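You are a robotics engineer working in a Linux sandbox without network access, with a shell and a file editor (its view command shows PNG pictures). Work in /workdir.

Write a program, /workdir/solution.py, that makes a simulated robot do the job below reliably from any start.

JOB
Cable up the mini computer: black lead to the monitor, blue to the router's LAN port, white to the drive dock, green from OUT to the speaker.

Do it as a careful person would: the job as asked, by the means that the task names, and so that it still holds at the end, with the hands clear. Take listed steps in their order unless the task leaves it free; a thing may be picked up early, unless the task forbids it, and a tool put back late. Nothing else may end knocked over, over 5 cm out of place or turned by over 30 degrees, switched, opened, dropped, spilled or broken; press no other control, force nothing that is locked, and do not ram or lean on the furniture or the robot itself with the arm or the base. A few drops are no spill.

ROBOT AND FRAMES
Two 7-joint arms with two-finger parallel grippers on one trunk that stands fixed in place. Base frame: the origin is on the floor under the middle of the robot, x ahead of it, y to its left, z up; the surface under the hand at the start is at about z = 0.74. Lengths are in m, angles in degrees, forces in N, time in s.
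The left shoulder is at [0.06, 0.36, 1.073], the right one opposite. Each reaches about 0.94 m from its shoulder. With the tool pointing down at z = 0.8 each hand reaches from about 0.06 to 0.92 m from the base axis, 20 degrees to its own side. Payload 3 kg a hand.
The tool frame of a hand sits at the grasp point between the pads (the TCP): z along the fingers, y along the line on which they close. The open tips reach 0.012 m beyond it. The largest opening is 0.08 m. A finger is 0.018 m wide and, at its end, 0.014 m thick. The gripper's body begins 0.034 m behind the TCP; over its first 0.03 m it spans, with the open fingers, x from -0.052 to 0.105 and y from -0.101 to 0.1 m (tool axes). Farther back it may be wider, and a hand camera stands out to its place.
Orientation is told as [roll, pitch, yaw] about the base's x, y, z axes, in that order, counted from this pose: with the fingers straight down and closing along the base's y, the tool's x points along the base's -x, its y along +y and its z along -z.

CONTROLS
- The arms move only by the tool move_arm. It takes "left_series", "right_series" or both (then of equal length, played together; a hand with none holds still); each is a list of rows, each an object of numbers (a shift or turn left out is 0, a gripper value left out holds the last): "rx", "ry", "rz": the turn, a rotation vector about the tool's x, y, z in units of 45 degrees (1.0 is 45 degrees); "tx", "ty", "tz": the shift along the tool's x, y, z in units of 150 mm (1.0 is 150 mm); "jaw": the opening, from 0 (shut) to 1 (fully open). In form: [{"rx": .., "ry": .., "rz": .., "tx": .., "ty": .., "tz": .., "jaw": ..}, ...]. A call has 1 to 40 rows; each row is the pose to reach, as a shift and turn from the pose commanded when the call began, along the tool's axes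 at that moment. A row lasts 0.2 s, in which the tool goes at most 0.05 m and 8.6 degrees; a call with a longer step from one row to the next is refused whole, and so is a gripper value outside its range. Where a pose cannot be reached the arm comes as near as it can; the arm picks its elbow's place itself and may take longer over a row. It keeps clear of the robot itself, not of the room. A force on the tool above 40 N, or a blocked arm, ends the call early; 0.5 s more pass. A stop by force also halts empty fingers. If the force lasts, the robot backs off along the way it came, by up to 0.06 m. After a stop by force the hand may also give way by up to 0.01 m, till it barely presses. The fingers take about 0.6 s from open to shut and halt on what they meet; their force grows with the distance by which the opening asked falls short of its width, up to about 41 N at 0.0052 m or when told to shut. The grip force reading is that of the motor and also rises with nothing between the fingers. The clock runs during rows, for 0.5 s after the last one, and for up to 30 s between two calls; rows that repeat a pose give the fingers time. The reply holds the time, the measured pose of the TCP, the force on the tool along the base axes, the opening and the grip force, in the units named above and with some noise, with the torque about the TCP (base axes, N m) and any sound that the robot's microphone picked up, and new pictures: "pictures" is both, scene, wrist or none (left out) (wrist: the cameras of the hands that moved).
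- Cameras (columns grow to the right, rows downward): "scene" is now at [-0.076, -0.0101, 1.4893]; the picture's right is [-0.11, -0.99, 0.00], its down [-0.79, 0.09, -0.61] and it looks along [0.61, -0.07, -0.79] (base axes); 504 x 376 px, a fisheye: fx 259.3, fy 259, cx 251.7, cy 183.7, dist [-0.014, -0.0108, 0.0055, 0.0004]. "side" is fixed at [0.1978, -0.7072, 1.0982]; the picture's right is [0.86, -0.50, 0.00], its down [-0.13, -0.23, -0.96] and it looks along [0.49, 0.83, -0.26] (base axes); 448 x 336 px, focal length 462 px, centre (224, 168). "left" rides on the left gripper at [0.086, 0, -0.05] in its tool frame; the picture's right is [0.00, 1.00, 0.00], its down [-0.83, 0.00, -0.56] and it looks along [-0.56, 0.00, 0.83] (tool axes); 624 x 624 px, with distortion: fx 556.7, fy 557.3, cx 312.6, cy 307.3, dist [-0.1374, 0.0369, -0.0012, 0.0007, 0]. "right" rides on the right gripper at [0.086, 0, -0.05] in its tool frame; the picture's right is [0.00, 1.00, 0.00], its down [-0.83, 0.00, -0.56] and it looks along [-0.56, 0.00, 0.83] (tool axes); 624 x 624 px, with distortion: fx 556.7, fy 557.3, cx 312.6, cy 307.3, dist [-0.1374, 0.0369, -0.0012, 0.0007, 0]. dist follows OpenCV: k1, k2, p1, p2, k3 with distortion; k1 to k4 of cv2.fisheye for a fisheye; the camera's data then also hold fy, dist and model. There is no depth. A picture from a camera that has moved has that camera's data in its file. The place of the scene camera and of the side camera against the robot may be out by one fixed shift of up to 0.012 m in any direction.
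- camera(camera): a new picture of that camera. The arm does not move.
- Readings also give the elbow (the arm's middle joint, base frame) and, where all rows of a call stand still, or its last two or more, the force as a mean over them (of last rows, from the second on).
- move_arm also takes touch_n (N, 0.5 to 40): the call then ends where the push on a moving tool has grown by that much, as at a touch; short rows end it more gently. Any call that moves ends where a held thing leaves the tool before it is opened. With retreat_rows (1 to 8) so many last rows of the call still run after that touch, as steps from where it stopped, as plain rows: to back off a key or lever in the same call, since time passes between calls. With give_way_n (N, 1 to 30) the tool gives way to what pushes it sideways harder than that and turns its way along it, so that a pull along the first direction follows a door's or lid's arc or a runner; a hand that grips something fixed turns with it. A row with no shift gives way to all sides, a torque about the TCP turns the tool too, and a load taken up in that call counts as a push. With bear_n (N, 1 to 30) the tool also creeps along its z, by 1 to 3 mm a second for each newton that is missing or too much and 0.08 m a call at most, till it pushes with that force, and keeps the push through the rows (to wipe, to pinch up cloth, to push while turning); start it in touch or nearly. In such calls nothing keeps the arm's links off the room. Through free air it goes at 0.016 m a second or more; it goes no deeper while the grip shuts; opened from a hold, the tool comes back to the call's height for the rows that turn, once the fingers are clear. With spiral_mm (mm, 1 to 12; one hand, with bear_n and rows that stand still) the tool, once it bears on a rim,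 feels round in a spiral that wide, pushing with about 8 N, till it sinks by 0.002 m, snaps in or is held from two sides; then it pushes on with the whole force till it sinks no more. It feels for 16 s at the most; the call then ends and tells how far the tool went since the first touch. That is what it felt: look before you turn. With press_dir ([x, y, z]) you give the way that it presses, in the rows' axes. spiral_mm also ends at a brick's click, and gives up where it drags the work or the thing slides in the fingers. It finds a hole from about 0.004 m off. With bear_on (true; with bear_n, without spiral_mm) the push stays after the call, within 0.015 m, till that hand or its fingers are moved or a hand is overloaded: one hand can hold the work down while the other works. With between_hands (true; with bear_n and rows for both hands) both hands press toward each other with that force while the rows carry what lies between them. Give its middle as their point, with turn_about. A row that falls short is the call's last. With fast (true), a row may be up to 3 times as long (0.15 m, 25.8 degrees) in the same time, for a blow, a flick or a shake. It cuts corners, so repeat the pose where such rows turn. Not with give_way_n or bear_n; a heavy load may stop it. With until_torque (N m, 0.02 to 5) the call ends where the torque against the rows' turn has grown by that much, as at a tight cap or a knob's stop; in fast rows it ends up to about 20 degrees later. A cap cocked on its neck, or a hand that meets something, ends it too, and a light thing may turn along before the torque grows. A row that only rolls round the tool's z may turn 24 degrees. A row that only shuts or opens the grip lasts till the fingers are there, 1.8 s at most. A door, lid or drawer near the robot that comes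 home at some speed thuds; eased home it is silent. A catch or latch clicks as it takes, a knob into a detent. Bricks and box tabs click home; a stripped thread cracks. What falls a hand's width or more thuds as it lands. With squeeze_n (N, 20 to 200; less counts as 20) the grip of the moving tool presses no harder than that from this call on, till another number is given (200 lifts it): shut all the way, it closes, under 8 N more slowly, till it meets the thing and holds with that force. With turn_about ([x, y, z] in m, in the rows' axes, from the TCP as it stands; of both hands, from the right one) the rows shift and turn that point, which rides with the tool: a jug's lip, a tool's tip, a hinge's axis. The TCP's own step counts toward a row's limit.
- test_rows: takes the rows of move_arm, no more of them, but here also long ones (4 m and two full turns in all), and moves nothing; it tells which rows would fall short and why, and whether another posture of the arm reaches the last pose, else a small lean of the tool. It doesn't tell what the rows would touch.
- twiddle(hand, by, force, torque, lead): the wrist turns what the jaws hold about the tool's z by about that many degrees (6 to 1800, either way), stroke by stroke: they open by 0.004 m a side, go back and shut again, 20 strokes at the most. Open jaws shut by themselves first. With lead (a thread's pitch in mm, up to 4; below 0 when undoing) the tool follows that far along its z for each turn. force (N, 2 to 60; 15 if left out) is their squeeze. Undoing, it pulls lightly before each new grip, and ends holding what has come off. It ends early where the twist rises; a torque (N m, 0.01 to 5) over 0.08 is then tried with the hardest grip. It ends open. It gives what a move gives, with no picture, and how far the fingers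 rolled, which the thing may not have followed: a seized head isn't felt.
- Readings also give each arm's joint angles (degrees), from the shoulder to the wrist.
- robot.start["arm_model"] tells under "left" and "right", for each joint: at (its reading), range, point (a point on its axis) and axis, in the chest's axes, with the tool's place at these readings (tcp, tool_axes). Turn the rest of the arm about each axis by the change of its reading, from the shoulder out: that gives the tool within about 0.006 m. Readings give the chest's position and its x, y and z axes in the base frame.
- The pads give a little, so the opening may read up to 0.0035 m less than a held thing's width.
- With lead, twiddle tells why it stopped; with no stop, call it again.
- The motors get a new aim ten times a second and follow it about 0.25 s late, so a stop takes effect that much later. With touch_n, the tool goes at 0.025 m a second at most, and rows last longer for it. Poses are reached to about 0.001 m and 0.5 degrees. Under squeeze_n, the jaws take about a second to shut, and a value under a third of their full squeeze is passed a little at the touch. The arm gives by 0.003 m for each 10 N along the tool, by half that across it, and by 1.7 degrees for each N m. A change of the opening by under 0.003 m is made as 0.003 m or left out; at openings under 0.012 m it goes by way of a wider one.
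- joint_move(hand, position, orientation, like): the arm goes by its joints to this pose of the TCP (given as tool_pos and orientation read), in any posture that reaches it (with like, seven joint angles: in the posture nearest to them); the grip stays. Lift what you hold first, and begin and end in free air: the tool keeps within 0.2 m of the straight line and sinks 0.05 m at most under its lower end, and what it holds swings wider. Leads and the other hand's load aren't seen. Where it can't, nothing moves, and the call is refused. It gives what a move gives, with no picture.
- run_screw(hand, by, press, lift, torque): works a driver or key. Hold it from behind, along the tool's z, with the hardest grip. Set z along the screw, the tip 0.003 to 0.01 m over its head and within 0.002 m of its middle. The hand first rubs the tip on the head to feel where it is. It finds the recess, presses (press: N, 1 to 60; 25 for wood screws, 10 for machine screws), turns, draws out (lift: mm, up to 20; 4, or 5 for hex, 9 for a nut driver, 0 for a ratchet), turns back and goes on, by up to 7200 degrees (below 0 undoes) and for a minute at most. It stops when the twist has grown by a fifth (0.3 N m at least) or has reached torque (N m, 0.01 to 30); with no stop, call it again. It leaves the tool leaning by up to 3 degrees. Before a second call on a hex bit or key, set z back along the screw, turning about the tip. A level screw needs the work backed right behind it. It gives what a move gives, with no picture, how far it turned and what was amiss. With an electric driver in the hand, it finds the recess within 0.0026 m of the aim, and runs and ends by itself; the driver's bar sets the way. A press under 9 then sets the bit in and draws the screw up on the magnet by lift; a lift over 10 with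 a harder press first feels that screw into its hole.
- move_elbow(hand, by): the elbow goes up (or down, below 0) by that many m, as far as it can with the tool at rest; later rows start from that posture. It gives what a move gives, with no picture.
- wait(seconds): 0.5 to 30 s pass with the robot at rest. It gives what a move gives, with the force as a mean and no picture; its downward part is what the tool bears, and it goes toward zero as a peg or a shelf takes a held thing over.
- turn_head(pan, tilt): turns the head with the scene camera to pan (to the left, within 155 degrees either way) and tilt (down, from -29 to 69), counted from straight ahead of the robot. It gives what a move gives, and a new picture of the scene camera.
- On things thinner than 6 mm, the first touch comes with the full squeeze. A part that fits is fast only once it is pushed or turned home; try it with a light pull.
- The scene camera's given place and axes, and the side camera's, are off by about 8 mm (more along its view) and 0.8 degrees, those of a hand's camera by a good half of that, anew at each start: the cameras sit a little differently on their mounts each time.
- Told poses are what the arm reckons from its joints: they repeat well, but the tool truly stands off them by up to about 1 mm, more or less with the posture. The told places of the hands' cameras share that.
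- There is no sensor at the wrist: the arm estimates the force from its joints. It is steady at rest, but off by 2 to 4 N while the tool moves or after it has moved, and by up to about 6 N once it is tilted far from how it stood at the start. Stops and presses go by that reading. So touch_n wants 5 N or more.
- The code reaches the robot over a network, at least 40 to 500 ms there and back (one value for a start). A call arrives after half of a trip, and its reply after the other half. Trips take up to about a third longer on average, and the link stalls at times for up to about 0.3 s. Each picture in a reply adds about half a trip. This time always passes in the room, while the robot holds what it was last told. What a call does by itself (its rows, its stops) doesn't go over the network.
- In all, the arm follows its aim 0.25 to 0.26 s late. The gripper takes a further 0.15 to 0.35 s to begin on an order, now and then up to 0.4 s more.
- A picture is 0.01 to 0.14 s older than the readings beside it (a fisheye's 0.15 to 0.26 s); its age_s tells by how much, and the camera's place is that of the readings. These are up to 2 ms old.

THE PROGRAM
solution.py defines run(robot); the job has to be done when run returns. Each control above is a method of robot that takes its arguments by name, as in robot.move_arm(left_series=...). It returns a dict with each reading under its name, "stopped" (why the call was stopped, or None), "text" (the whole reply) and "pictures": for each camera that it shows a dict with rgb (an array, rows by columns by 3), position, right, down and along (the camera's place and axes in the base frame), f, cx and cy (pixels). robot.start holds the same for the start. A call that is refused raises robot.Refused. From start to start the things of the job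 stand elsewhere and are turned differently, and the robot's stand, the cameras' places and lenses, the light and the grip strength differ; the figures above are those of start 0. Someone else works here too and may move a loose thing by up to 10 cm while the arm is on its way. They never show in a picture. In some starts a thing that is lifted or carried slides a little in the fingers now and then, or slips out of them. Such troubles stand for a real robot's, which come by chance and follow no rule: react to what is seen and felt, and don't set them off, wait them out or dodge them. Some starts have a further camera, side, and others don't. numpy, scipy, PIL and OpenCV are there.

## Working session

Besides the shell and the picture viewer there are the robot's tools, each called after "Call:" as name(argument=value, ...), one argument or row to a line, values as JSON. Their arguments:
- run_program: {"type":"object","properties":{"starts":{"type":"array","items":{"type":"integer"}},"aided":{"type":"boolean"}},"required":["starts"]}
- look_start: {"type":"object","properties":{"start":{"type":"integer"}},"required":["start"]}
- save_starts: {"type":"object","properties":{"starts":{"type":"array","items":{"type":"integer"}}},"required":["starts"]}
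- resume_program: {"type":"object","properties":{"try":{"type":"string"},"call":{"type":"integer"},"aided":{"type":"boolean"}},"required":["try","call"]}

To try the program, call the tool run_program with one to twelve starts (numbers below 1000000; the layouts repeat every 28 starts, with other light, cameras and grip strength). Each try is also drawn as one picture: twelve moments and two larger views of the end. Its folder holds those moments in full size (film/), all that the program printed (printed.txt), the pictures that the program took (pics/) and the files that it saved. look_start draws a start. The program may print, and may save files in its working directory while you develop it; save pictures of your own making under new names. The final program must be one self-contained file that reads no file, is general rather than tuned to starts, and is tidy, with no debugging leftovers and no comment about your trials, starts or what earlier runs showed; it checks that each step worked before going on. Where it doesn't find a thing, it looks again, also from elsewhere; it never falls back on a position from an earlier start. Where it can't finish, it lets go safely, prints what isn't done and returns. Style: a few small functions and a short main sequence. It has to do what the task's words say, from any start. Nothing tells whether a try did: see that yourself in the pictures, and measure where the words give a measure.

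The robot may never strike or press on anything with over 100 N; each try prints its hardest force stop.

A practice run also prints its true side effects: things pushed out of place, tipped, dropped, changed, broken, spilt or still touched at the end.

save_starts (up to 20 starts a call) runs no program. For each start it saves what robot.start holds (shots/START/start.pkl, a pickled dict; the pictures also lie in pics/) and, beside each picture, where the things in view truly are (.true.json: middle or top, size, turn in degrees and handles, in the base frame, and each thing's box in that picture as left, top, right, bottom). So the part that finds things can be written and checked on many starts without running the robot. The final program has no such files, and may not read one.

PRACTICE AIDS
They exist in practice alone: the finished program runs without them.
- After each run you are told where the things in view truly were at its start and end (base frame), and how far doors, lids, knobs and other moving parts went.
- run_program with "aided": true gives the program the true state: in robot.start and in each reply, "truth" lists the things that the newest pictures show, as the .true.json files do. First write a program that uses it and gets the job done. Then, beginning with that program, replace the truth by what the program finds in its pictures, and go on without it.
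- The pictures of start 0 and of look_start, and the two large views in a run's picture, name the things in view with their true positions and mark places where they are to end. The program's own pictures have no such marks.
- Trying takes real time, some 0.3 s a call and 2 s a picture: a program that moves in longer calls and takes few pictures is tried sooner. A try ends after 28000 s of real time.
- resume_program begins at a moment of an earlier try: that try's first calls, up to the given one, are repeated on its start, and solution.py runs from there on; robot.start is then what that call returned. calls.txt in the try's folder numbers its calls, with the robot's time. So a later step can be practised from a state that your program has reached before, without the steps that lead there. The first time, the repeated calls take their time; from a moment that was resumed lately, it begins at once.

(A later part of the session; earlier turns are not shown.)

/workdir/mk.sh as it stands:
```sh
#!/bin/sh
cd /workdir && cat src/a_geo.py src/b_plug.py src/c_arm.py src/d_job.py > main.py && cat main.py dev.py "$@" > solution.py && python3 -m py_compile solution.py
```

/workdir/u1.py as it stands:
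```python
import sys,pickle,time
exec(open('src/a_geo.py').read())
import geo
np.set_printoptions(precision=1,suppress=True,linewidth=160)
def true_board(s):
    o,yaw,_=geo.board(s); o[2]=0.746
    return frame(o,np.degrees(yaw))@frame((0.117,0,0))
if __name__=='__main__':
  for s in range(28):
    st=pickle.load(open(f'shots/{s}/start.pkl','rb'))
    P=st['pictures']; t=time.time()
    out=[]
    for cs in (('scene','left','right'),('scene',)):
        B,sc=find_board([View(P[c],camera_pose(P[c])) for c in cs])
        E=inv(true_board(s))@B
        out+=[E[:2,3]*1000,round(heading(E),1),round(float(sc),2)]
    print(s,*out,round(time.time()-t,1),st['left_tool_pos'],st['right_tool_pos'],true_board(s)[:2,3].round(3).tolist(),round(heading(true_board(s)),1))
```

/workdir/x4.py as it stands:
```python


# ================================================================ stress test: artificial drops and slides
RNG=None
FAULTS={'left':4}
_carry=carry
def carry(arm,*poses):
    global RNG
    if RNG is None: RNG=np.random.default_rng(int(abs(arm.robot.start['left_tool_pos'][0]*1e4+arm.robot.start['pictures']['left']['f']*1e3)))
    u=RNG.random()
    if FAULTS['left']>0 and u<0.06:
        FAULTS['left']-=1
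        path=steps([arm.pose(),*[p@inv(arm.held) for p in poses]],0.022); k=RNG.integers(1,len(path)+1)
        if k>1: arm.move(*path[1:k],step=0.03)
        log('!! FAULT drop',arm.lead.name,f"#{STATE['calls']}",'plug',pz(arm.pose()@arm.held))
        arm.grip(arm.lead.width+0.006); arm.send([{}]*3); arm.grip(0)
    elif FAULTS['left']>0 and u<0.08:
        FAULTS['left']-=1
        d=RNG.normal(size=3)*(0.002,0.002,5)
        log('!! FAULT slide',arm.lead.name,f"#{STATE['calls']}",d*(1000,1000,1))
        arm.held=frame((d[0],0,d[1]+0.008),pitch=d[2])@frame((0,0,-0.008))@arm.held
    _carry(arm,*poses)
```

```bash
cd /workdir && ./mk.sh x4.py && python3 -c "print([(s,s%28) for s in (1000,1018,1020,3024,3027,3009,3014,3016)])" && OMP_NUM_THREADS=1 timeout 500 python3 mock.py main.py '[0,10,3]' '[0]' 2>&1 | tail -12
```

```text
[(1000, 20), (1018, 10), (1020, 12), (3024, 0), (3027, 3), (3009, 13), (3014, 18), (3016, 20)]
 0/0 margin   48 (calibrate ) R -0.40 j5  -71 (l calibrate ) j6 -17 swingroom 114 calls 283 elb 0 
10/0 margin   31 (calibrate ) R -0.38 j5  -76 (l calibrate ) j6 -16 swingroom 114 calls 311 elb 0 
 3/0 margin  119 (see_socket monitor) R -0.40 j5  -35 (l calibrate ) j6 -7 swingroom 91 calls 309 elb 0 
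```

Call:
run_program(
  starts=[1000,1018,1020,3024,3027,3009,3014,3016],
  aided=true,
)

```text
start 1000: the program ran to its end; ended at 773 s after 418 calls; force stops 0; side effects: none; picture: runs/022_start1000/film.png
truly, at the start (base frame, m): black lead middle [0.688, 0.213, 0.749]; black plug middle [0.701, 0.068, 0.752], turned 177.0 degrees; black plug middle [0.659, 0.07, 0.752], turned 177.0 degrees; blue lead middle [0.612, 0.217, 0.749]; blue plug middle [0.625, 0.07, 0.753], turned 177.0 degrees; blue plug middle [0.583, 0.073, 0.753], turned 177.0 degrees; white lead middle [0.586, -0.231, 0.748]; white plug middle [0.615, -0.089, 0.751], turned -3.0 degrees; white plug middle [0.574, -0.086, 0.751], turned -3.0 degrees; green lead middle [0.662, -0.236, 0.748]; green plug middle [0.691, -0.09, 0.751], turned -3.0 degrees; green plug middle [0.65, -0.088, 0.751], turned -3.0 degrees; speaker middle [0.788, -0.313, 0.821], turned -93.0 degrees; drive dock middle [0.795, -0.183, 0.807], turned -93.0 degrees; door lever middle [0.389, 0.572, 1.021], turned to -0.0 degrees (shut 0.0, open 40.0); small monitor middle [0.823, 0.293, 0.837], turned -93.0 degrees
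truly, at the end (base frame, m): black lead middle [0.645, 0.18, 0.76]; black plug middle [0.749, 0.051, 0.78], turned -95.0 degrees; black plug middle [0.762, 0.296, 0.78], turned -93.0 degrees; blue lead middle [0.613, 0.1, 0.757]; blue plug middle [0.754, 0.125, 0.78], turned -93.0 degrees; blue plug middle [0.749, 0.017, 0.78], turned -95.0 degrees; white lead middle [0.604, -0.112, 0.759]; white plug middle [0.735, -0.18, 0.78], turned -93.0 degrees; white plug middle [0.745, -0.017, 0.78], turned -93.0 degrees; green lead middle [0.644, -0.179, 0.764]; green plug middle [0.745, -0.051, 0.78], turned -93.0 degrees; green plug middle [0.729, -0.31, 0.78], turned -94.0 degrees; door lever middle [0.389, 0.572, 1.021], turned to -0.0 degrees (shut 0.0, open 40.0); speaker middle [0.788, -0.313, 0.821], turned -93.0 degrees
truly, parts that move: door lever turns from 0 (shut) to 40 (open) degrees: -0 at the start, -0 to -0 on the way, -0 at the end
Trying again, black lead to monitor: the black plug is not between the fingers.
Trying again, black lead to monitor: the black plug is not between the fingers.
Trying again, black lead to monitor: the black plug is not between the fingers.
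Trying again, blue lead to computer NET: the blue plug is not between the fingers.
Trying again, green lead to computer OUT: on a closer look there is no green plug to be taken here.
All four leads are plugged in at both ends.

start 1018: the program ran to its end; ended at 772 s after 431 calls; force stops 1, the hardest at 40 N; side effects: none; picture: runs/022_start1018/film.png
truly, at the start (base frame, m): black lead middle [0.662, 0.249, 0.749]; black plug middle [0.684, 0.105, 0.752], turned -180.0 degrees; black plug middle [0.642, 0.104, 0.752], turned -180.0 degrees; blue lead middle [0.586, 0.248, 0.749]; blue plug middle [0.608, 0.102, 0.753], turned -180.0 degrees; blue plug middle [0.566, 0.102, 0.753], turned -180.0 degrees; white lead middle [0.589, -0.202, 0.748]; white plug middle [0.609, -0.057, 0.751], turned 0.0 degrees; white plug middle [0.567, -0.057, 0.751], turned 0.0 degrees; green lead middle [0.665, -0.201, 0.748]; green plug middle [0.685, -0.054, 0.751], turned 0.0 degrees; green plug middle [0.643, -0.054, 0.751], turned 0.0 degrees; door lever middle [0.389, 0.572, 1.021], turned to -0.0 degrees (shut 0.0, open 40.0); speaker middle [0.795, -0.27, 0.821], turned -90.0 degrees; drive dock middle [0.794, -0.14, 0.807], turned -90.0 degrees; router middle [0.792, 0.187, 0.816], turned -90.0 degrees
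truly, at the end (base frame, m): black lead middle [0.626, 0.213, 0.76]; black plug middle [0.733, 0.091, 0.78], turned -92.0 degrees; black plug middle [0.731, 0.336, 0.78], turned -87.0 degrees; blue lead middle [0.605, 0.155, 0.758]; blue plug middle [0.733, 0.164, 0.78], turned -89.0 degrees; blue plug middle [0.735, 0.057, 0.78], turned -92.0 degrees; white lead middle [0.599, -0.083, 0.759]; white plug middle [0.734, -0.141, 0.78], turned -89.0 degrees; white plug middle [0.733, 0.022, 0.78], turned -86.0 degrees; green lead middle [0.644, -0.146, 0.764]; green plug middle [0.736, -0.011, 0.78], turned -90.0 degrees; green plug middle [0.738, -0.27, 0.78], turned -90.0 degrees; door lever middle [0.389, 0.572, 1.021], turned to -0.0 degrees (shut 0.0, open 40.0); small monitor middle [0.792, 0.337, 0.837], turned -90.0 degrees; speaker middle [0.796, -0.27, 0.821], turned -90.0 degrees
truly, parts that move: door lever turns from 0 (shut) to 40 (open) degrees: -0 at the start, -0 to -0 on the way, -0 at the end
Trying again, black lead to monitor: the black plug is not between the fingers.
Trying again, black lead to monitor: the black plug is not between the fingers.
Trying again, black lead to computer VIDEO: the black plug is not between the fingers.
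Trying again, blue lead to router LAN: the blue plug is not between the fingers.
Trying again, green lead to computer OUT: on a closer look there is no green plug to be taken here.
All four leads are plugged in at both ends.

start 1020: the program ran to its end; ended at 705 s after 373 calls; force stops 0; side effects: none; picture: runs/022_start1020/film.png
truly, at the start (base frame, m): black lead middle [0.721, 0.225, 0.749]; black plug middle [0.726, 0.079, 0.752], turned 174.0 degrees; black plug middle [0.684, 0.084, 0.752], turned 174.0 degrees; blue lead middle [0.645, 0.233, 0.749]; blue plug middle [0.65, 0.085, 0.753], turned 174.0 degrees; blue plug middle [0.608, 0.09, 0.753], turned 174.0 degrees; white lead middle [0.595, -0.214, 0.748]; white plug middle [0.632, -0.073, 0.751], turned -6.0 degrees; white plug middle [0.591, -0.068, 0.751], turned -6.0 degrees; green lead middle [0.671, -0.222, 0.748]; green plug middle [0.708, -0.079, 0.751], turned -6.0 degrees; green plug middle [0.667, -0.074, 0.751], turned -6.0 degrees; speaker middle [0.793, -0.306, 0.821], turned -96.0 degrees; door lever middle [0.389, 0.572, 1.021], turned to -0.0 degrees (shut 0.0, open 40.0); drive dock middle [0.807, -0.177, 0.807], turned -96.0 degrees; mini computer middle [0.825, -0.013, 0.777], turned -96.0 degrees
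truly, at the end (base frame, m): black lead middle [0.678, 0.192, 0.76]; black plug middle [0.773, 0.059, 0.78], turned -97.0 degrees; black plug middle [0.8, 0.303, 0.78], turned -95.0 degrees; blue lead middle [0.64, 0.116, 0.758]; blue plug middle [0.782, 0.133, 0.78], turned -96.0 degrees; blue plug middle [0.771, 0.025, 0.78], turned -97.0 degrees; white lead middle [0.62, -0.096, 0.759]; white plug middle [0.747, -0.171, 0.78], turned -96.0 degrees; white plug middle [0.765, -0.009, 0.78], turned -95.0 degrees; green lead middle [0.657, -0.165, 0.764]; green plug middle [0.764, -0.043, 0.78], turned -96.0 degrees; green plug middle [0.736, -0.3, 0.78], turned -97.0 degrees; door lever middle [0.389, 0.572, 1.021], turned to -0.0 degrees (shut 0.0, open 40.0); speaker middle [0.793, -0.306, 0.821], turned -96.0 degrees
truly, parts that move: door lever turns from 0 (shut) to 40 (open) degrees: -0 at the start, -0 to -0 on the way, -0 at the end
Trying again, black lead to monitor: the black plug is not between the fingers.
Trying again, blue lead to router LAN: the blue plug is not between the fingers.
Trying again, green lead to computer OUT: on a closer look there is no green plug to be taken here.
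All four leads are plugged in at both ends.

start 3024: the program ran to its end; ended at 700 s after 388 calls; force stops 0; side effects: none; picture: runs/022_start3024/film.png
truly, at the start (base frame, m): black lead middle [0.673, 0.22, 0.749]; black plug middle [0.689, 0.075, 0.752], turned 178.0 degrees; black plug middle [0.647, 0.076, 0.752], turned 178.0 degrees; blue lead middle [0.597, 0.222, 0.749]; blue plug middle [0.613, 0.075, 0.753], turned 178.0 degrees; blue plug middle [0.571, 0.077, 0.753], turned 178.0 degrees; white lead middle [0.582, -0.227, 0.748]; white plug middle [0.608, -0.084, 0.751], turned -2.0 degrees; white plug middle [0.566, -0.082, 0.751], turned -2.0 degrees; green lead middle [0.658, -0.23, 0.748]; green plug middle [0.684, -0.084, 0.751], turned -2.0 degrees; green plug middle [0.642, -0.082, 0.751], turned -2.0 degrees; speaker middle [0.786, -0.304, 0.821], turned -92.0 degrees; drive dock middle [0.79, -0.174, 0.807], turned -92.0 degrees; door lever middle [0.389, 0.572, 1.021], turned to -0.0 degrees (shut 0.0, open 40.0); small monitor middle [0.805, 0.303, 0.837], turned -92.0 degrees
truly, at the end (base frame, m): black lead middle [0.633, 0.185, 0.76]; black plug middle [0.738, 0.059, 0.78], turned -93.0 degrees; black plug middle [0.745, 0.305, 0.78], turned -91.0 degrees; blue lead middle [0.601, 0.105, 0.757]; blue plug middle [0.741, 0.132, 0.78], turned -92.0 degrees; blue plug middle [0.738, 0.025, 0.78], turned -93.0 degrees; white lead middle [0.597, -0.109, 0.759]; white plug middle [0.729, -0.173, 0.78], turned -91.0 degrees; white plug middle [0.735, -0.01, 0.78], turned -90.0 degrees; green lead middle [0.639, -0.174, 0.764]; green plug middle [0.736, -0.044, 0.78], turned -92.0 degrees; green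 plug middle [0.728, -0.302, 0.78], turned -92.0 degrees; door lever middle [0.389, 0.572, 1.021], turned to -0.0 degrees (shut 0.0, open 40.0); speaker middle [0.787, -0.304, 0.821], turned -92.0 degrees; small monitor middle [0.806, 0.303, 0.837], turned -92.0 degrees
truly, parts that move: door lever turns from 0 (shut) to 40 (open) degrees: -0 at the start, -0 to -0 on the way, -0 at the end
Trying again, black lead to monitor: the black plug is not between the fingers.
Trying again, black lead to monitor: the black plug is not between the fingers.
Trying again, black lead to monitor: the black plug is not between the fingers.
Trying again, green lead to computer OUT: on a closer look there is no green plug to be taken here.
All four leads are plugged in at both ends.

start 3027: the program ran to its end; ended at 2388 s after 1236 calls; force stops 0; side effects: cab green lead a on the floor; cab green lead b on the floor; picture: runs/022_start3027/film.png
truly, at the start (base frame, m): black lead middle [0.731, 0.407, 0.749]; black plug middle [0.752, 0.263, 0.752], turned 180.0 degrees; black plug middle [0.71, 0.263, 0.752], turned 180.0 degrees; blue lead middle [0.655, 0.407, 0.749]; blue plug middle [0.676, 0.261, 0.753], turned 180.0 degrees; blue plug middle [0.634, 0.261, 0.753], turned 180.0 degrees; white lead middle [0.654, -0.043, 0.748]; white plug middle [0.676, 0.102, 0.751], turned 0.0 degrees; white plug middle [0.634, 0.102, 0.751], turned 0.0 degrees; green lead middle [0.73, -0.043, 0.748]; green plug middle [0.752, 0.104, 0.751], turned 0.0 degrees; green plug middle [0.71, 0.104, 0.751], turned 0.0 degrees; speaker middle [0.861, -0.113, 0.821], turned -90.0 degrees; door lever middle [0.389, 0.722, 1.021], turned to -0.0 degrees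 (shut 0.0, open 40.0); router middle [0.861, 0.344, 0.816], turned -90.0 degrees; small monitor middle [0.861, 0.494, 0.837], turned -90.0 degrees
truly, at the end (base frame, m): black lead middle [0.691, 0.371, 0.761]; black plug middle [0.801, 0.248, 0.78], turned -92.0 degrees; black plug middle [0.801, 0.493, 0.78], turned -89.0 degrees; blue lead middle [0.662, 0.287, 0.758]; blue plug middle [0.802, 0.322, 0.78], turned -90.0 degrees; blue plug middle [0.803, 0.215, 0.78], turned -93.0 degrees; white lead middle [0.664, 0.083, 0.759]; white plug middle [0.8, 0.016, 0.78], turned -89.0 degrees; white plug middle [0.801, 0.179, 0.78], turned -88.0 degrees; green lead middle [0.389, -0.378, 0.008]; green plug middle [0.548, -0.301, 0.005], turned -48.0 degrees; green plug middle [0.271, -0.427, 0.01], turned 121.0 degrees; door lever middle [0.389, 0.722, 1.021], turned to -0.0 degrees (shut 0.0, open 40.0)
truly, parts that move: door lever turns from 0 (shut) to 40 (open) degrees: -0 at the start, -0 to -0 on the way, -0 at the end
be taken.
Trying again, green lead to speaker: no loose green plug was seen that could be taken.
Trying again, green lead to speaker: no loose green plug was seen that could be taken.
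Trying again, green lead to speaker: no loose green plug was seen that could be taken.
Trying again, green lead to computer OUT: no loose green plug was seen that could be taken.
Trying again, green lead to computer OUT: no loose green plug was seen that could be taken.
Trying again, green lead to computer OUT: no loose green plug was seen that could be taken.
Trying again, green lead to computer OUT: no loose green plug was seen that could be taken.
Trying again, green lead to computer OUT: no loose green plug was seen that could be taken.
Trying again, green lead to computer OUT: no loose green plug was seen that could be taken.
Trying again, green lead to computer OUT: no loose green plug was seen that could be taken.
Trying again, green lead to computer OUT: no loose green plug was seen that could be taken.
Trying again, green lead to speaker: no loose green plug was seen that could be taken.
Trying again, green lead to speaker: no loose green plug was seen that could be taken.
Trying again, green lead to speaker: no loose green plug was seen that could be taken.
Trying again, green lead to speaker: no loose green plug was seen that could be taken.
Trying again, green lead to speaker: no loose green plug was seen that could be taken.
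Trying again, green lead to speaker: no loose green plug was seen that could be taken.
Trying again, green lead to speaker: no loose green plug was seen that could be taken.
Trying again, green lead to speaker: no loose green plug was seen that could be taken.
Trying again, green lead to computer OUT: no loose green plug was seen that could be taken.
Trying again, green lead to computer OUT: no loose green plug was seen that could be taken.
Trying again, green lead to computer OUT: no loose green plug was seen that could be taken.
Trying again, green lead to computer OUT: no loose green plug was seen that could be taken.
Trying again, green lead to computer OUT: no loose green plug was seen that could be taken.
Trying again, green lead to computer OUT: no loose green plug was seen that could be taken.
Trying again, green lead to computer OUT: no loose green plug was seen that could be taken.
Trying again, green lead to computer OUT: no loose green plug was seen that could be taken.
Not done: green lead to speaker, green lead to computer OUT.

start 3009: the program ran to its end; ended at 791 s after 425 calls; force stops 0; side effects: none; picture: runs/022_start3009/film.png
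truly, at the start (base frame, m): black lead middle [0.725, 0.398, 0.749]; black plug middle [0.73, 0.252, 0.752], turned 174.0 degrees; black plug middle [0.688, 0.257, 0.752], turned 174.0 degrees; blue lead middle [0.649, 0.406, 0.749]; blue plug middle [0.654, 0.258, 0.753], turned 174.0 degrees; blue plug middle [0.613, 0.263, 0.753], turned 174.0 degrees; white lead middle [0.601, -0.041, 0.748]; white plug middle [0.637, 0.1, 0.751], turned -6.0 degrees; white plug middle [0.595, 0.105, 0.751], turned -6.0 degrees; green lead middle [0.676, -0.049, 0.748]; green plug middle [0.713, 0.095, 0.751], turned -6.0 degrees; green plug middle [0.671, 0.099, 0.751], turned -6.0 degrees; door lever middle [0.389, 0.722, 1.021], turned to -0.0 degrees (shut 0.0, open 40.0)
truly, at the end (base frame, m): black lead middle [0.687, 0.368, 0.759]; black plug middle [0.777, 0.233, 0.779], turned -99.0 degrees; black plug middle [0.804, 0.476, 0.78], turned -95.0 degrees; blue lead middle [0.659, 0.313, 0.758]; blue plug middle [0.787, 0.306, 0.78], turned -96.0 degrees; blue plug middle [0.775, 0.199, 0.78], turned -99.0 degrees; white lead middle [0.625, 0.075, 0.759]; white plug middle [0.752, 0.002, 0.78], turned -95.0 degrees; white plug middle [0.77, 0.164, 0.78], turned -95.0 degrees; green lead middle [0.66, 0.008, 0.764]; green plug middle [0.769, 0.131, 0.78], turned -96.0 degrees; green plug middle [0.74, -0.126, 0.78], turned -97.0 degrees; door lever middle [0.389, 0.722, 1.021], turned to -0.0 degrees (shut 0.0, open 40.0)
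truly, parts that move: door lever turns from 0 (shut) to 40 (open) degrees: -0 at the start, -0 to -0 on the way, -0 at the end
Trying again, black lead to computer VIDEO: the black plug is not between the fingers.
Trying again, black lead to computer VIDEO: the black plug is not between the fingers.
Trying again, green lead to speaker: the green plug is not between the fingers.
Trying again, green lead to computer OUT: on a closer look there is no green plug to be taken here.
All four leads are plugged in at both ends.

start 3014: the program ran to its end; ended at 749 s after 410 calls; force stops 0; side effects: none; picture: runs/022_start3014/film.png
truly, at the start (base frame, m): black lead middle [0.748, 0.36, 0.749]; black plug middle [0.764, 0.215, 0.752], turned 178.0 degrees; black plug middle [0.722, 0.216, 0.752], turned 178.0 degrees; blue lead middle [0.672, 0.362, 0.749]; blue plug middle [0.688, 0.216, 0.753], turned 178.0 degrees; blue plug middle [0.646, 0.217, 0.753], turned 178.0 degrees; white lead middle [0.656, -0.087, 0.748]; white plug middle [0.682, 0.057, 0.751], turned -2.0 degrees; white plug middle [0.64, 0.058, 0.751], turned -2.0 degrees; green lead middle [0.731, -0.09, 0.748]; green plug middle [0.758, 0.056, 0.751], turned -2.0 degrees; green plug middle [0.716, 0.058, 0.751], turned -2.0 degrees; door lever middle [0.389, 0.672, 1.021], turned to -0.0 degrees (shut 0.0, open 40.0); speaker middle [0.859, -0.164, 0.821], turned -92.0 degrees; drive dock middle [0.864, -0.035, 0.807], turned -92.0 degrees
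truly, at the end (base frame, m): black lead middle [0.708, 0.325, 0.759]; black plug middle [0.812, 0.2, 0.78], turned -96.0 degrees; black plug middle [0.821, 0.443, 0.78], turned -89.0 degrees; blue lead middle [0.676, 0.246, 0.758]; blue plug middle [0.816, 0.272, 0.78], turned -93.0 degrees; blue plug middle [0.813, 0.165, 0.78], turned -93.0 degrees; white lead middle [0.671, 0.031, 0.759]; white plug middle [0.803, -0.033, 0.78], turned -90.0 degrees; white plug middle [0.809, 0.13, 0.78], turned -90.0 degrees; green lead middle [0.712, -0.034, 0.764]; green plug middle [0.811, 0.096, 0.78], turned -92.0 degrees; green plug middle [0.801, -0.162, 0.78], turned -92.0 degrees; door lever middle [0.389, 0.672, 1.021], turned to -0.0 degrees (shut 0.0, open 40.0)
truly, parts that move: door lever turns from 0 (shut) to 40 (open) degrees: -0 at the start, -0 to -0 on the way, -0 at the end
Trying again, black lead to computer VIDEO: the black plug is not between the fingers.
Trying again, blue lead to computer NET: the blue plug is not between the fingers.
Trying again, blue lead to computer NET: the blue plug is not between the fingers.
Trying again, blue lead to computer NET: the blue plug is not between the fingers.
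All four leads are plugged in at both ends.

start 3016: the program ran to its end; ended at 791 s after 386 calls; force stops 0; side effects: none; picture: runs/022_start3016/film.png
truly, at the start (base frame, m): black lead middle [0.688, 0.214, 0.749]; black plug middle [0.701, 0.068, 0.752], turned 177.0 degrees; black plug middle [0.659, 0.071, 0.752], turned 177.0 degrees; blue lead middle [0.612, 0.218, 0.749]; blue plug middle [0.625, 0.071, 0.753], turned 177.0 degrees; blue plug middle [0.583, 0.073, 0.753], turned 177.0 degrees; white lead middle [0.586, -0.231, 0.748]; white plug middle [0.615, -0.088, 0.751], turned -3.0 degrees; white plug middle [0.574, -0.086, 0.751], turned -3.0 degrees; green lead middle [0.662, -0.236, 0.748]; green plug middle [0.691, -0.09, 0.751], turned -3.0 degrees; green plug middle [0.65, -0.088, 0.751], turned -3.0 degrees; small monitor middle [0.823, 0.293, 0.837], turned -93.0 degrees; door lever middle [0.389, 0.572, 1.021], turned to -0.0 degrees (shut 0.0, open 40.0); speaker middle [0.788, -0.313, 0.821], turned -93.0 degrees; router middle [0.814, 0.143, 0.816], turned -93.0 degrees
truly, at the end (base frame, m): black lead middle [0.646, 0.181, 0.762]; black plug middle [0.748, 0.052, 0.78], turned -97.0 degrees; black plug middle [0.762, 0.296, 0.78], turned -91.0 degrees; blue lead middle [0.618, 0.114, 0.758]; blue plug middle [0.754, 0.125, 0.78], turned -93.0 degrees; blue plug middle [0.748, 0.017, 0.78], turned -94.0 degrees; white lead middle [0.604, -0.113, 0.759]; white plug middle [0.735, -0.18, 0.78], turned -93.0 degrees; white plug middle [0.745, -0.017, 0.78], turned -91.0 degrees; green lead middle [0.645, -0.179, 0.765]; green plug middle [0.745, -0.051, 0.78], turned -93.0 degrees; green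 plug middle [0.73, -0.309, 0.78], turned -94.0 degrees; door lever middle [0.389, 0.572, 1.021], turned to -0.0 degrees (shut 0.0, open 40.0); speaker middle [0.788, -0.313, 0.821], turned -94.0 degrees
truly, parts that move: door lever turns from 0 (shut) to 40 (open) degrees: -0 at the start, -0 to -0 on the way, -0 at the end
Trying again, white lead to computer USB: the white plug is not between the fingers.
Trying again, green lead to speaker: the green plug is not between the fingers.
Trying again, green lead to speaker: the green plug is not between the fingers.
All four leads are plugged in at both ends.
```

```bash
cd /workdir; grep -l -E 'blocked|hardest press' runs/022_*/log.txt; python3 brief.py runs/022_* | cut -c1-200 | grep -v 'no loose green' | head -170
```

```text
== runs/022_start1000  cal 34 cal 39
    !! FAULT drop black #44 plug (-115.4 69.1 35.9 | 0.2 -0.4 -90.1) +shift
  l monitor       
    !! FAULT drop black #78 plug (-114.5 17.7 38.2 | 0.1 14.9 -67.6)
    !! insert #82 the black plug is not between the fingers
  l monitor       
    !! FAULT drop black #104 plug (-70.7 291.8 64.4 | 0.4 -8.8 -0.1)
    !! insert #108 the black plug is not between the fingers
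  l monitor        #132[0.0 0.3 0.2 | 0.0 -0.1 -0.1]0.76 SNAP
  l computer VIDEO #162[0.9 0.3 -0.3 | 0.9 0.1 0.2]0.90 SNAP
  l router LAN     #192[-1.0 0.3 0.9 | 0.2 0.3 -0.1]0.83 SNAP
  l computer NET  
    !! FAULT drop blue #214 plug (-152.3 73.9 38.4 | 2.1 14.9 -53.3)
    !! insert #218 the blue plug is not between the fingers
  l computer NET   #242[-0.5 0.3 0.3 | -0.8 0.6 -0.1]0.88 SNAP
  r drive dock     #274[-0.4 1.6 0.4 | 1.5 -0.3 0.1]0.97 SNAP
  r computer USB   #304[0.1 1.5 1.1 | 0.7 -0.8 0.1]0.91 SNAP
  r speaker        #334[2.4 1.3 -1.0 | -3.0 -0.3 -0.2]0.85 SNAP +shift
  r computer OUT   #386[-0.9 1.6 0.0 | 0.6 0.4 0.0]0.84 SNAP
  END real 1131 s last seen 2.3/-0 0.8/0 -0.0/0 0.6/1 0.2/1 0.7/0 -0.4/-1 -0.2/-1
== runs/022_start1018  cal 35 cal 41
  l monitor       
    !! FAULT drop black #52 plug (-92.7 312.4 37.8 | -0.1 12.2 -0.2)
    !! see_in_hand #56 the black plug is not between the fingers
  l monitor        #80[-0.7 0.3 0.1 | 0.5 -1.0 0.0]0.73*
    !! FAULT drop black #81 plug (-92.5 311.9 34.7 | 0.1 17.4 -0.2)
    !! insert #85 the black plug is not between the fingers
  l monitor        #109[5.7 0.2 -1.2 | -0.3 -4.0 0.1]0.91* SNAP
  l computer VIDEO
    !! FAULT drop black #131 plug (-105.6 79.4 35.8 | -4.9 14.8 -40.0)
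    !! insert #135 the black plug is not between the fingers +shift
  l computer VIDEO #174[1.0 0.5 0.7 | -1.9 -2.3 0.1]0.75 SNAP
  l router LAN    
    !! FAULT drop blue #196 plug (-147.5 70.8 35.9 | 0.1 9.8 -99.2)
    !! insert #200 the blue plug is not between the fingers
  l router LAN     #224[-0.9 0.4 0.7 | 2.1 0.4 -0.0]0.83 SNAP
  l computer NET   #254[-0.4 0.4 0.7 | -0.1 -0.5 0.1]0.86 SNAP
  r drive dock     #286[-1.2 1.5 -0.3 | -0.5 -0.1 0.3]0.97 SNAP
  r computer USB   #316[-0.8 1.5 -0.0 | -0.2 -0.6 0.4]0.98 SNAP
  r speaker        #346[3.0 1.5 0.2 | -5.7 -0.8 -0.0]0.95 SNAP +shift
  r computer OUT   #399[-2.0 1.5 -0.5 | -0.9 0.1 0.4]0.95 SNAP
  END real 1160 s last seen 1.5/0 1.0/0 -0.3/0 0.4/1 -1.3/1 -0.5/0 -0.5/0 -0.1/0
== runs/022_start1020  cal 31 cal 39
  l monitor       
    !! FAULT drop black #53 plug (-69.4 291.8 61.5 | -4.0 -8.6 -0.1)
    !! insert #57 the black plug is not between the fingers
  l monitor       
    !! FAULT slide black #79 [-2.  -4.2 -6.3] #81[-2.4 1.4 -7.2 | 1.1 6.6 -0.4]0.64* SNAP
  l computer VIDEO #111[1.7 1.4 -0.4 | 1.0 -0.6 -0.0]0.87 SNAP
  l router LAN    
    !! FAULT drop blue #133 plug (-100.7 89.3 46.4 | -0.1 14.9 -0.0)
    !! insert #137 the blue plug is not between the fingers
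  l router LAN     #161[-0.3 1.6 -0.1 | 1.7 1.5 -0.1]0.76 SNAP
    !! FAULT drop blue #181 plug (-172.8 67.0 7.4 | 0.0 0.0 -69.6)
  l computer NET   #194[-0.2 1.6 -0.3 | 1.0 0.4 -0.2]0.80 SNAP
  r drive dock     #227[0.1 0.4 -0.2 | 0.9 -0.2 0.2]1.00 SNAP
  r computer USB   #257[0.3 0.4 -0.0 | 0.1 0.3 0.0]1.00 SNAP
  r speaker        #287[0.8 0.2 -0.1 | -2.2 0.3 -0.0]0.93 SNAP +shift
  r computer OUT   #341[-1.3 0.3 0.6 | 0.3 1.1 -0.0]0.96 SNAP
  END real 1037 s last seen 0.2/1 0.6/0 -0.9/1 0.2/1 -0.5/1 -0.4/-0 0.1/1 0.1/0
== runs/022_start3009  cal 33 cal 41
  l monitor        #52[1.6 0.6 -0.6 | 2.4 -0.3 0.1]0.90 SNAP
  l computer VIDEO #82[2.5 0.4 1.0 | 5.4 -0.6 -0.1]0.75
    !! FAULT drop black #85 plug (-11.2 65.5 33.4 | -0.0 0.3 0.1)
    !! insert #89 the black plug is not between the fingers
  l computer VIDEO #113[-3.3 0.4 5.7 | -6.2 -9.9 0.1]0.96
    !! FAULT drop black #114 plug (-93.9 66.3 38.8 | -4.1 13.2 0.5)
    !! insert #118 the black plug is not between the fingers
  l computer VIDEO #142[0.6 0.7 0.1 | 0.7 -1.6 0.0]0.75*
    !! FAULT slide black #143 [ 1.7 -2.4  6.1] spiral nosnap
    AGAIN SNAP
  l router LAN     #184[-2.0 0.7 0.3 | 0.9 1.0 0.1]0.85 SNAP
  l computer NET   #214[-1.7 0.7 0.1 | 0.1 1.2 0.2]0.86 SNAP
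  r drive dock     #246[0.6 0.5 -1.0 | -0.5 -0.8 0.3]1.00 SNAP
  l computer USB   #278[-0.7 0.7 -0.2 | 0.7 -0.1 0.3]1.00 SNAP
    !! FAULT drop green #301 plug (-100.6 -69.7 29.8 | -0.2 -0.2 89.7)
  r speaker        #331[0.3 0.4 -0.5 | -1.8 0.2 0.0]0.79 SNAP +shift
  l computer OUT   #389[-1.3 0.5 1.0 | 2.0 0.6 -0.0]0.94 SNAP
  END real 1157 s last seen 1.0/1 0.8/-0 -0.1/1 -0.2/-0 0.9/1 -0.4/-0 0.6/0 0.7/-0
== runs/022_start3014  cal 36 cal 27
  l monitor        #52[-0.7 0.3 -0.5 | 1.1 0.1 0.3]0.86 SNAP
    !! FAULT drop black #73 plug (-53.5 72.4 30.3 | 0.1 -0.2 -50.9)
  l computer VIDEO #101[0.7 0.1 -0.1 | 3.0 -1.4 -0.0]0.80 SNAP
  l router LAN     #131[-1.4 0.2 -0.0 | 0.1 0.4 -0.0]0.84 SNAP
  l computer NET  
    !! FAULT drop blue #154 plug (-93.5 50.8 50.2 | -0.1 8.4 0.4)
    !! insert #158 the blue plug is not between the fingers
  l computer NET   #182[-0.9 0.3 0.1 | 0.1 0.3 0.1]0.91
    !! FAULT drop blue #183 plug (-27.7 32.1 34.7 | -0.1 0.2 -0.1)
    !! insert #187 the blue plug is not between the fingers
  l computer NET  
    !! FAULT drop blue #204 plug (-98.7 31.3 45.2 | -6.0 10.1 -0.1)
    !! insert #208 the blue plug is not between the fingers
  l computer NET   #232[-0.9 0.2 0.7 | -0.4 0.1 0.1]0.88 SNAP
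  r drive dock     #264[-1.0 0.2 -0.0 | -0.3 -0.4 0.1]1.00 SNAP
  l computer USB   #296[-0.4 0.2 -0.3 | -0.5 -0.3 0.3]1.00 SNAP
  r speaker        #328[-0.3 0.3 -0.3 | -1.6 -0.2 0.1]0.94 SNAP +shift
  l computer OUT   #374[-1.7 0.2 0.2 | -0.8 1.0 0.1]1.00 SNAP
  END real 1042 s last seen 1.4/0 0.4/-1 -0.1/0 -0.2/0 -0.1/0 -0.8/-1 0.7/0 -0.4/-0
== runs/022_start3016  cal 37 cal 39
  l monitor        #56[0.6 -1.2 -0.0 | 0.6 -0.0 -0.0]0.78 SNAP
  l computer VIDEO #86[-0.4 -1.2 0.6 | 0.0 -2.3 0.2]0.72* SNAP
  l router LAN     #116[-1.7 -1.2 0.4 | 0.3 -0.2 0.0]0.85 SNAP
  l computer NET  
    !! FAULT drop blue #139 plug (-89.8 32.1 51.8 | 0.0 5.2 0.0) #150[-0.7 -1.1 -0.2 | 4.5 -26.9 -1.0]0.97* SNAP
  r drive dock     #182[-0.1 0.0 0.4 | -0.1 0.1 -0.0]1.00 SNAP
  r computer USB  
    !! FAULT drop white #203 plug (-174.9 -67.8 34.2 | 0.2 -0.2 76.8)
    !! insert #207 the white plug is not between the fingers
  r computer USB   #231[-0.1 0.1 0.4 | 0.2 -0.0 0.1]1.00 SNAP
    !! FAULT drop green #252 plug (-100.5 -70.2 29.4 | 0.2 -0.2 89.5)
  r speaker        #280[0.4 0.2 0.8 | -2.2 -0.2 0.0]1.00
    !! FAULT drop green #281 plug (-28.3 -295.1 34.2 | -0.1 -0.1 0.1)
    !! insert #285 the green plug is not between the fingers
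  r speaker        #309[0.7 0.3 0.4 | 0.5 -0.4 -0.0]0.81 SNAP +shift
  r computer OUT   #354[-1.3 0.0 0.2 | 0.2 0.6 -0.1]0.98 SNAP
  END real 1094 s last seen 1.2/1 0.6/-0 0.1/0 -0.1/-0 -0.5/1 -0.3/0 -0.1/0 0.1/-0
== runs/022_start3024  cal 30 cal 39
  l monitor       
    !! FAULT drop black #51 plug (-72.5 297.5 56.3 | -2.4 -6.5 -0.2)
    !! insert #55 the black plug is not between the fingers
    !! FAULT drop black #70 plug (-65.8 309.9 30.1 | 0.2 2.0 49.2)
  l monitor       
    !! FAULT drop black #90 plug (-104.0 302.8 41.3 | -0.1 14.9 26.5)
    !! insert #94 the black plug is not between the fingers
    !! FAULT drop black #108 plug (-102.7 314.3 6.5 | 0.5 0.1 60.3)
  l monitor        #121[0.4 0.4 -0.1 | 0.6 0.3 -0.0]0.77 SNAP
  l computer VIDEO #152[0.6 0.3 0.1 | 0.5 -0.5 -0.0]0.87 SNAP
  l router LAN     #182[-0.0 0.1 0.9 | 0.8 -0.2 -0.2]0.81 SNAP
  l computer NET   #212[-0.9 0.2 -0.3 | -0.1 0.4 -0.2]0.87 SNAP
  r drive dock     #244[-0.9 1.3 0.1 | 0.7 -0.3 0.2]1.00 SNAP
  r computer USB   #274[-0.7 1.1 0.0 | 0.4 -0.5 0.1]1.00 SNAP
  r speaker        #304[0.4 1.1 -0.9 | -0.7 -0.1 -0.0]0.78 SNAP +shift
  r computer OUT   #356[-1.2 1.2 0.6 | 0.5 1.1 0.1]0.92 SNAP
  END real 1040 s last seen 0.8/0 1.3/1 -0.8/0 -0.5/0 -0.1/0 -0.2/0 1.0/-0 -0.2/-0
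== runs/022_start3027  cal 34 cal 39
  l monitor        #52[0.7 0.1 0.0 | 3.2 -0.3 0.3]0.84 SNAP
  l computer VIDEO
    !! FAULT drop black #89 plug (-104.1 76.8 36.2 | -5.1 14.8 -37.7)
    !! insert #93 the black plug is not between the fingers +shift
  l computer VIDEO #131[0.3 0.1 -0.2 | 0.2 -7.5 -0.0]0.92 SNAP
  l router LAN     #161[-0.6 0.0 1.6 | -0.2 -2.1 -0.2]0.85 SNAP
  l computer NET   #191[-0.8 0.1 0.8 | -0.1 0.7 -0.1]0.87 SNAP
  r drive dock     #223[-0.4 0.8 0.3 | -0.1 -2.2 -0.0]1.00 SNAP
  l computer USB   #255[0.1 -0.0 -0.1 | 2.1 -0.1 0.2]1.00
    !! FAULT slide white #255 [-0.3 -0.6  0.1] SNAP
  r speaker       
    !! FAULT drop green #279 plug (-106.5 -86.5 30.5 | 3.9 29.8 48.4)
    !! insert #283 the green plug is not between the fingers
  r speaker        #309[2.1 0.9 0.4 | -3.6 0.9 -0.2]0.93 nosnap
  r speaker        #344[-0.6 1.1 -0.4 | 5.7 -12.9 -1.1]0.82*
    !! insert #344 the hand would touch the device <#351 thud, thud>
  END real 2347 s last seen None/-255 None/-255 None/-255 None/-255 None/-255 None/-255 None/-255 None/-255
```

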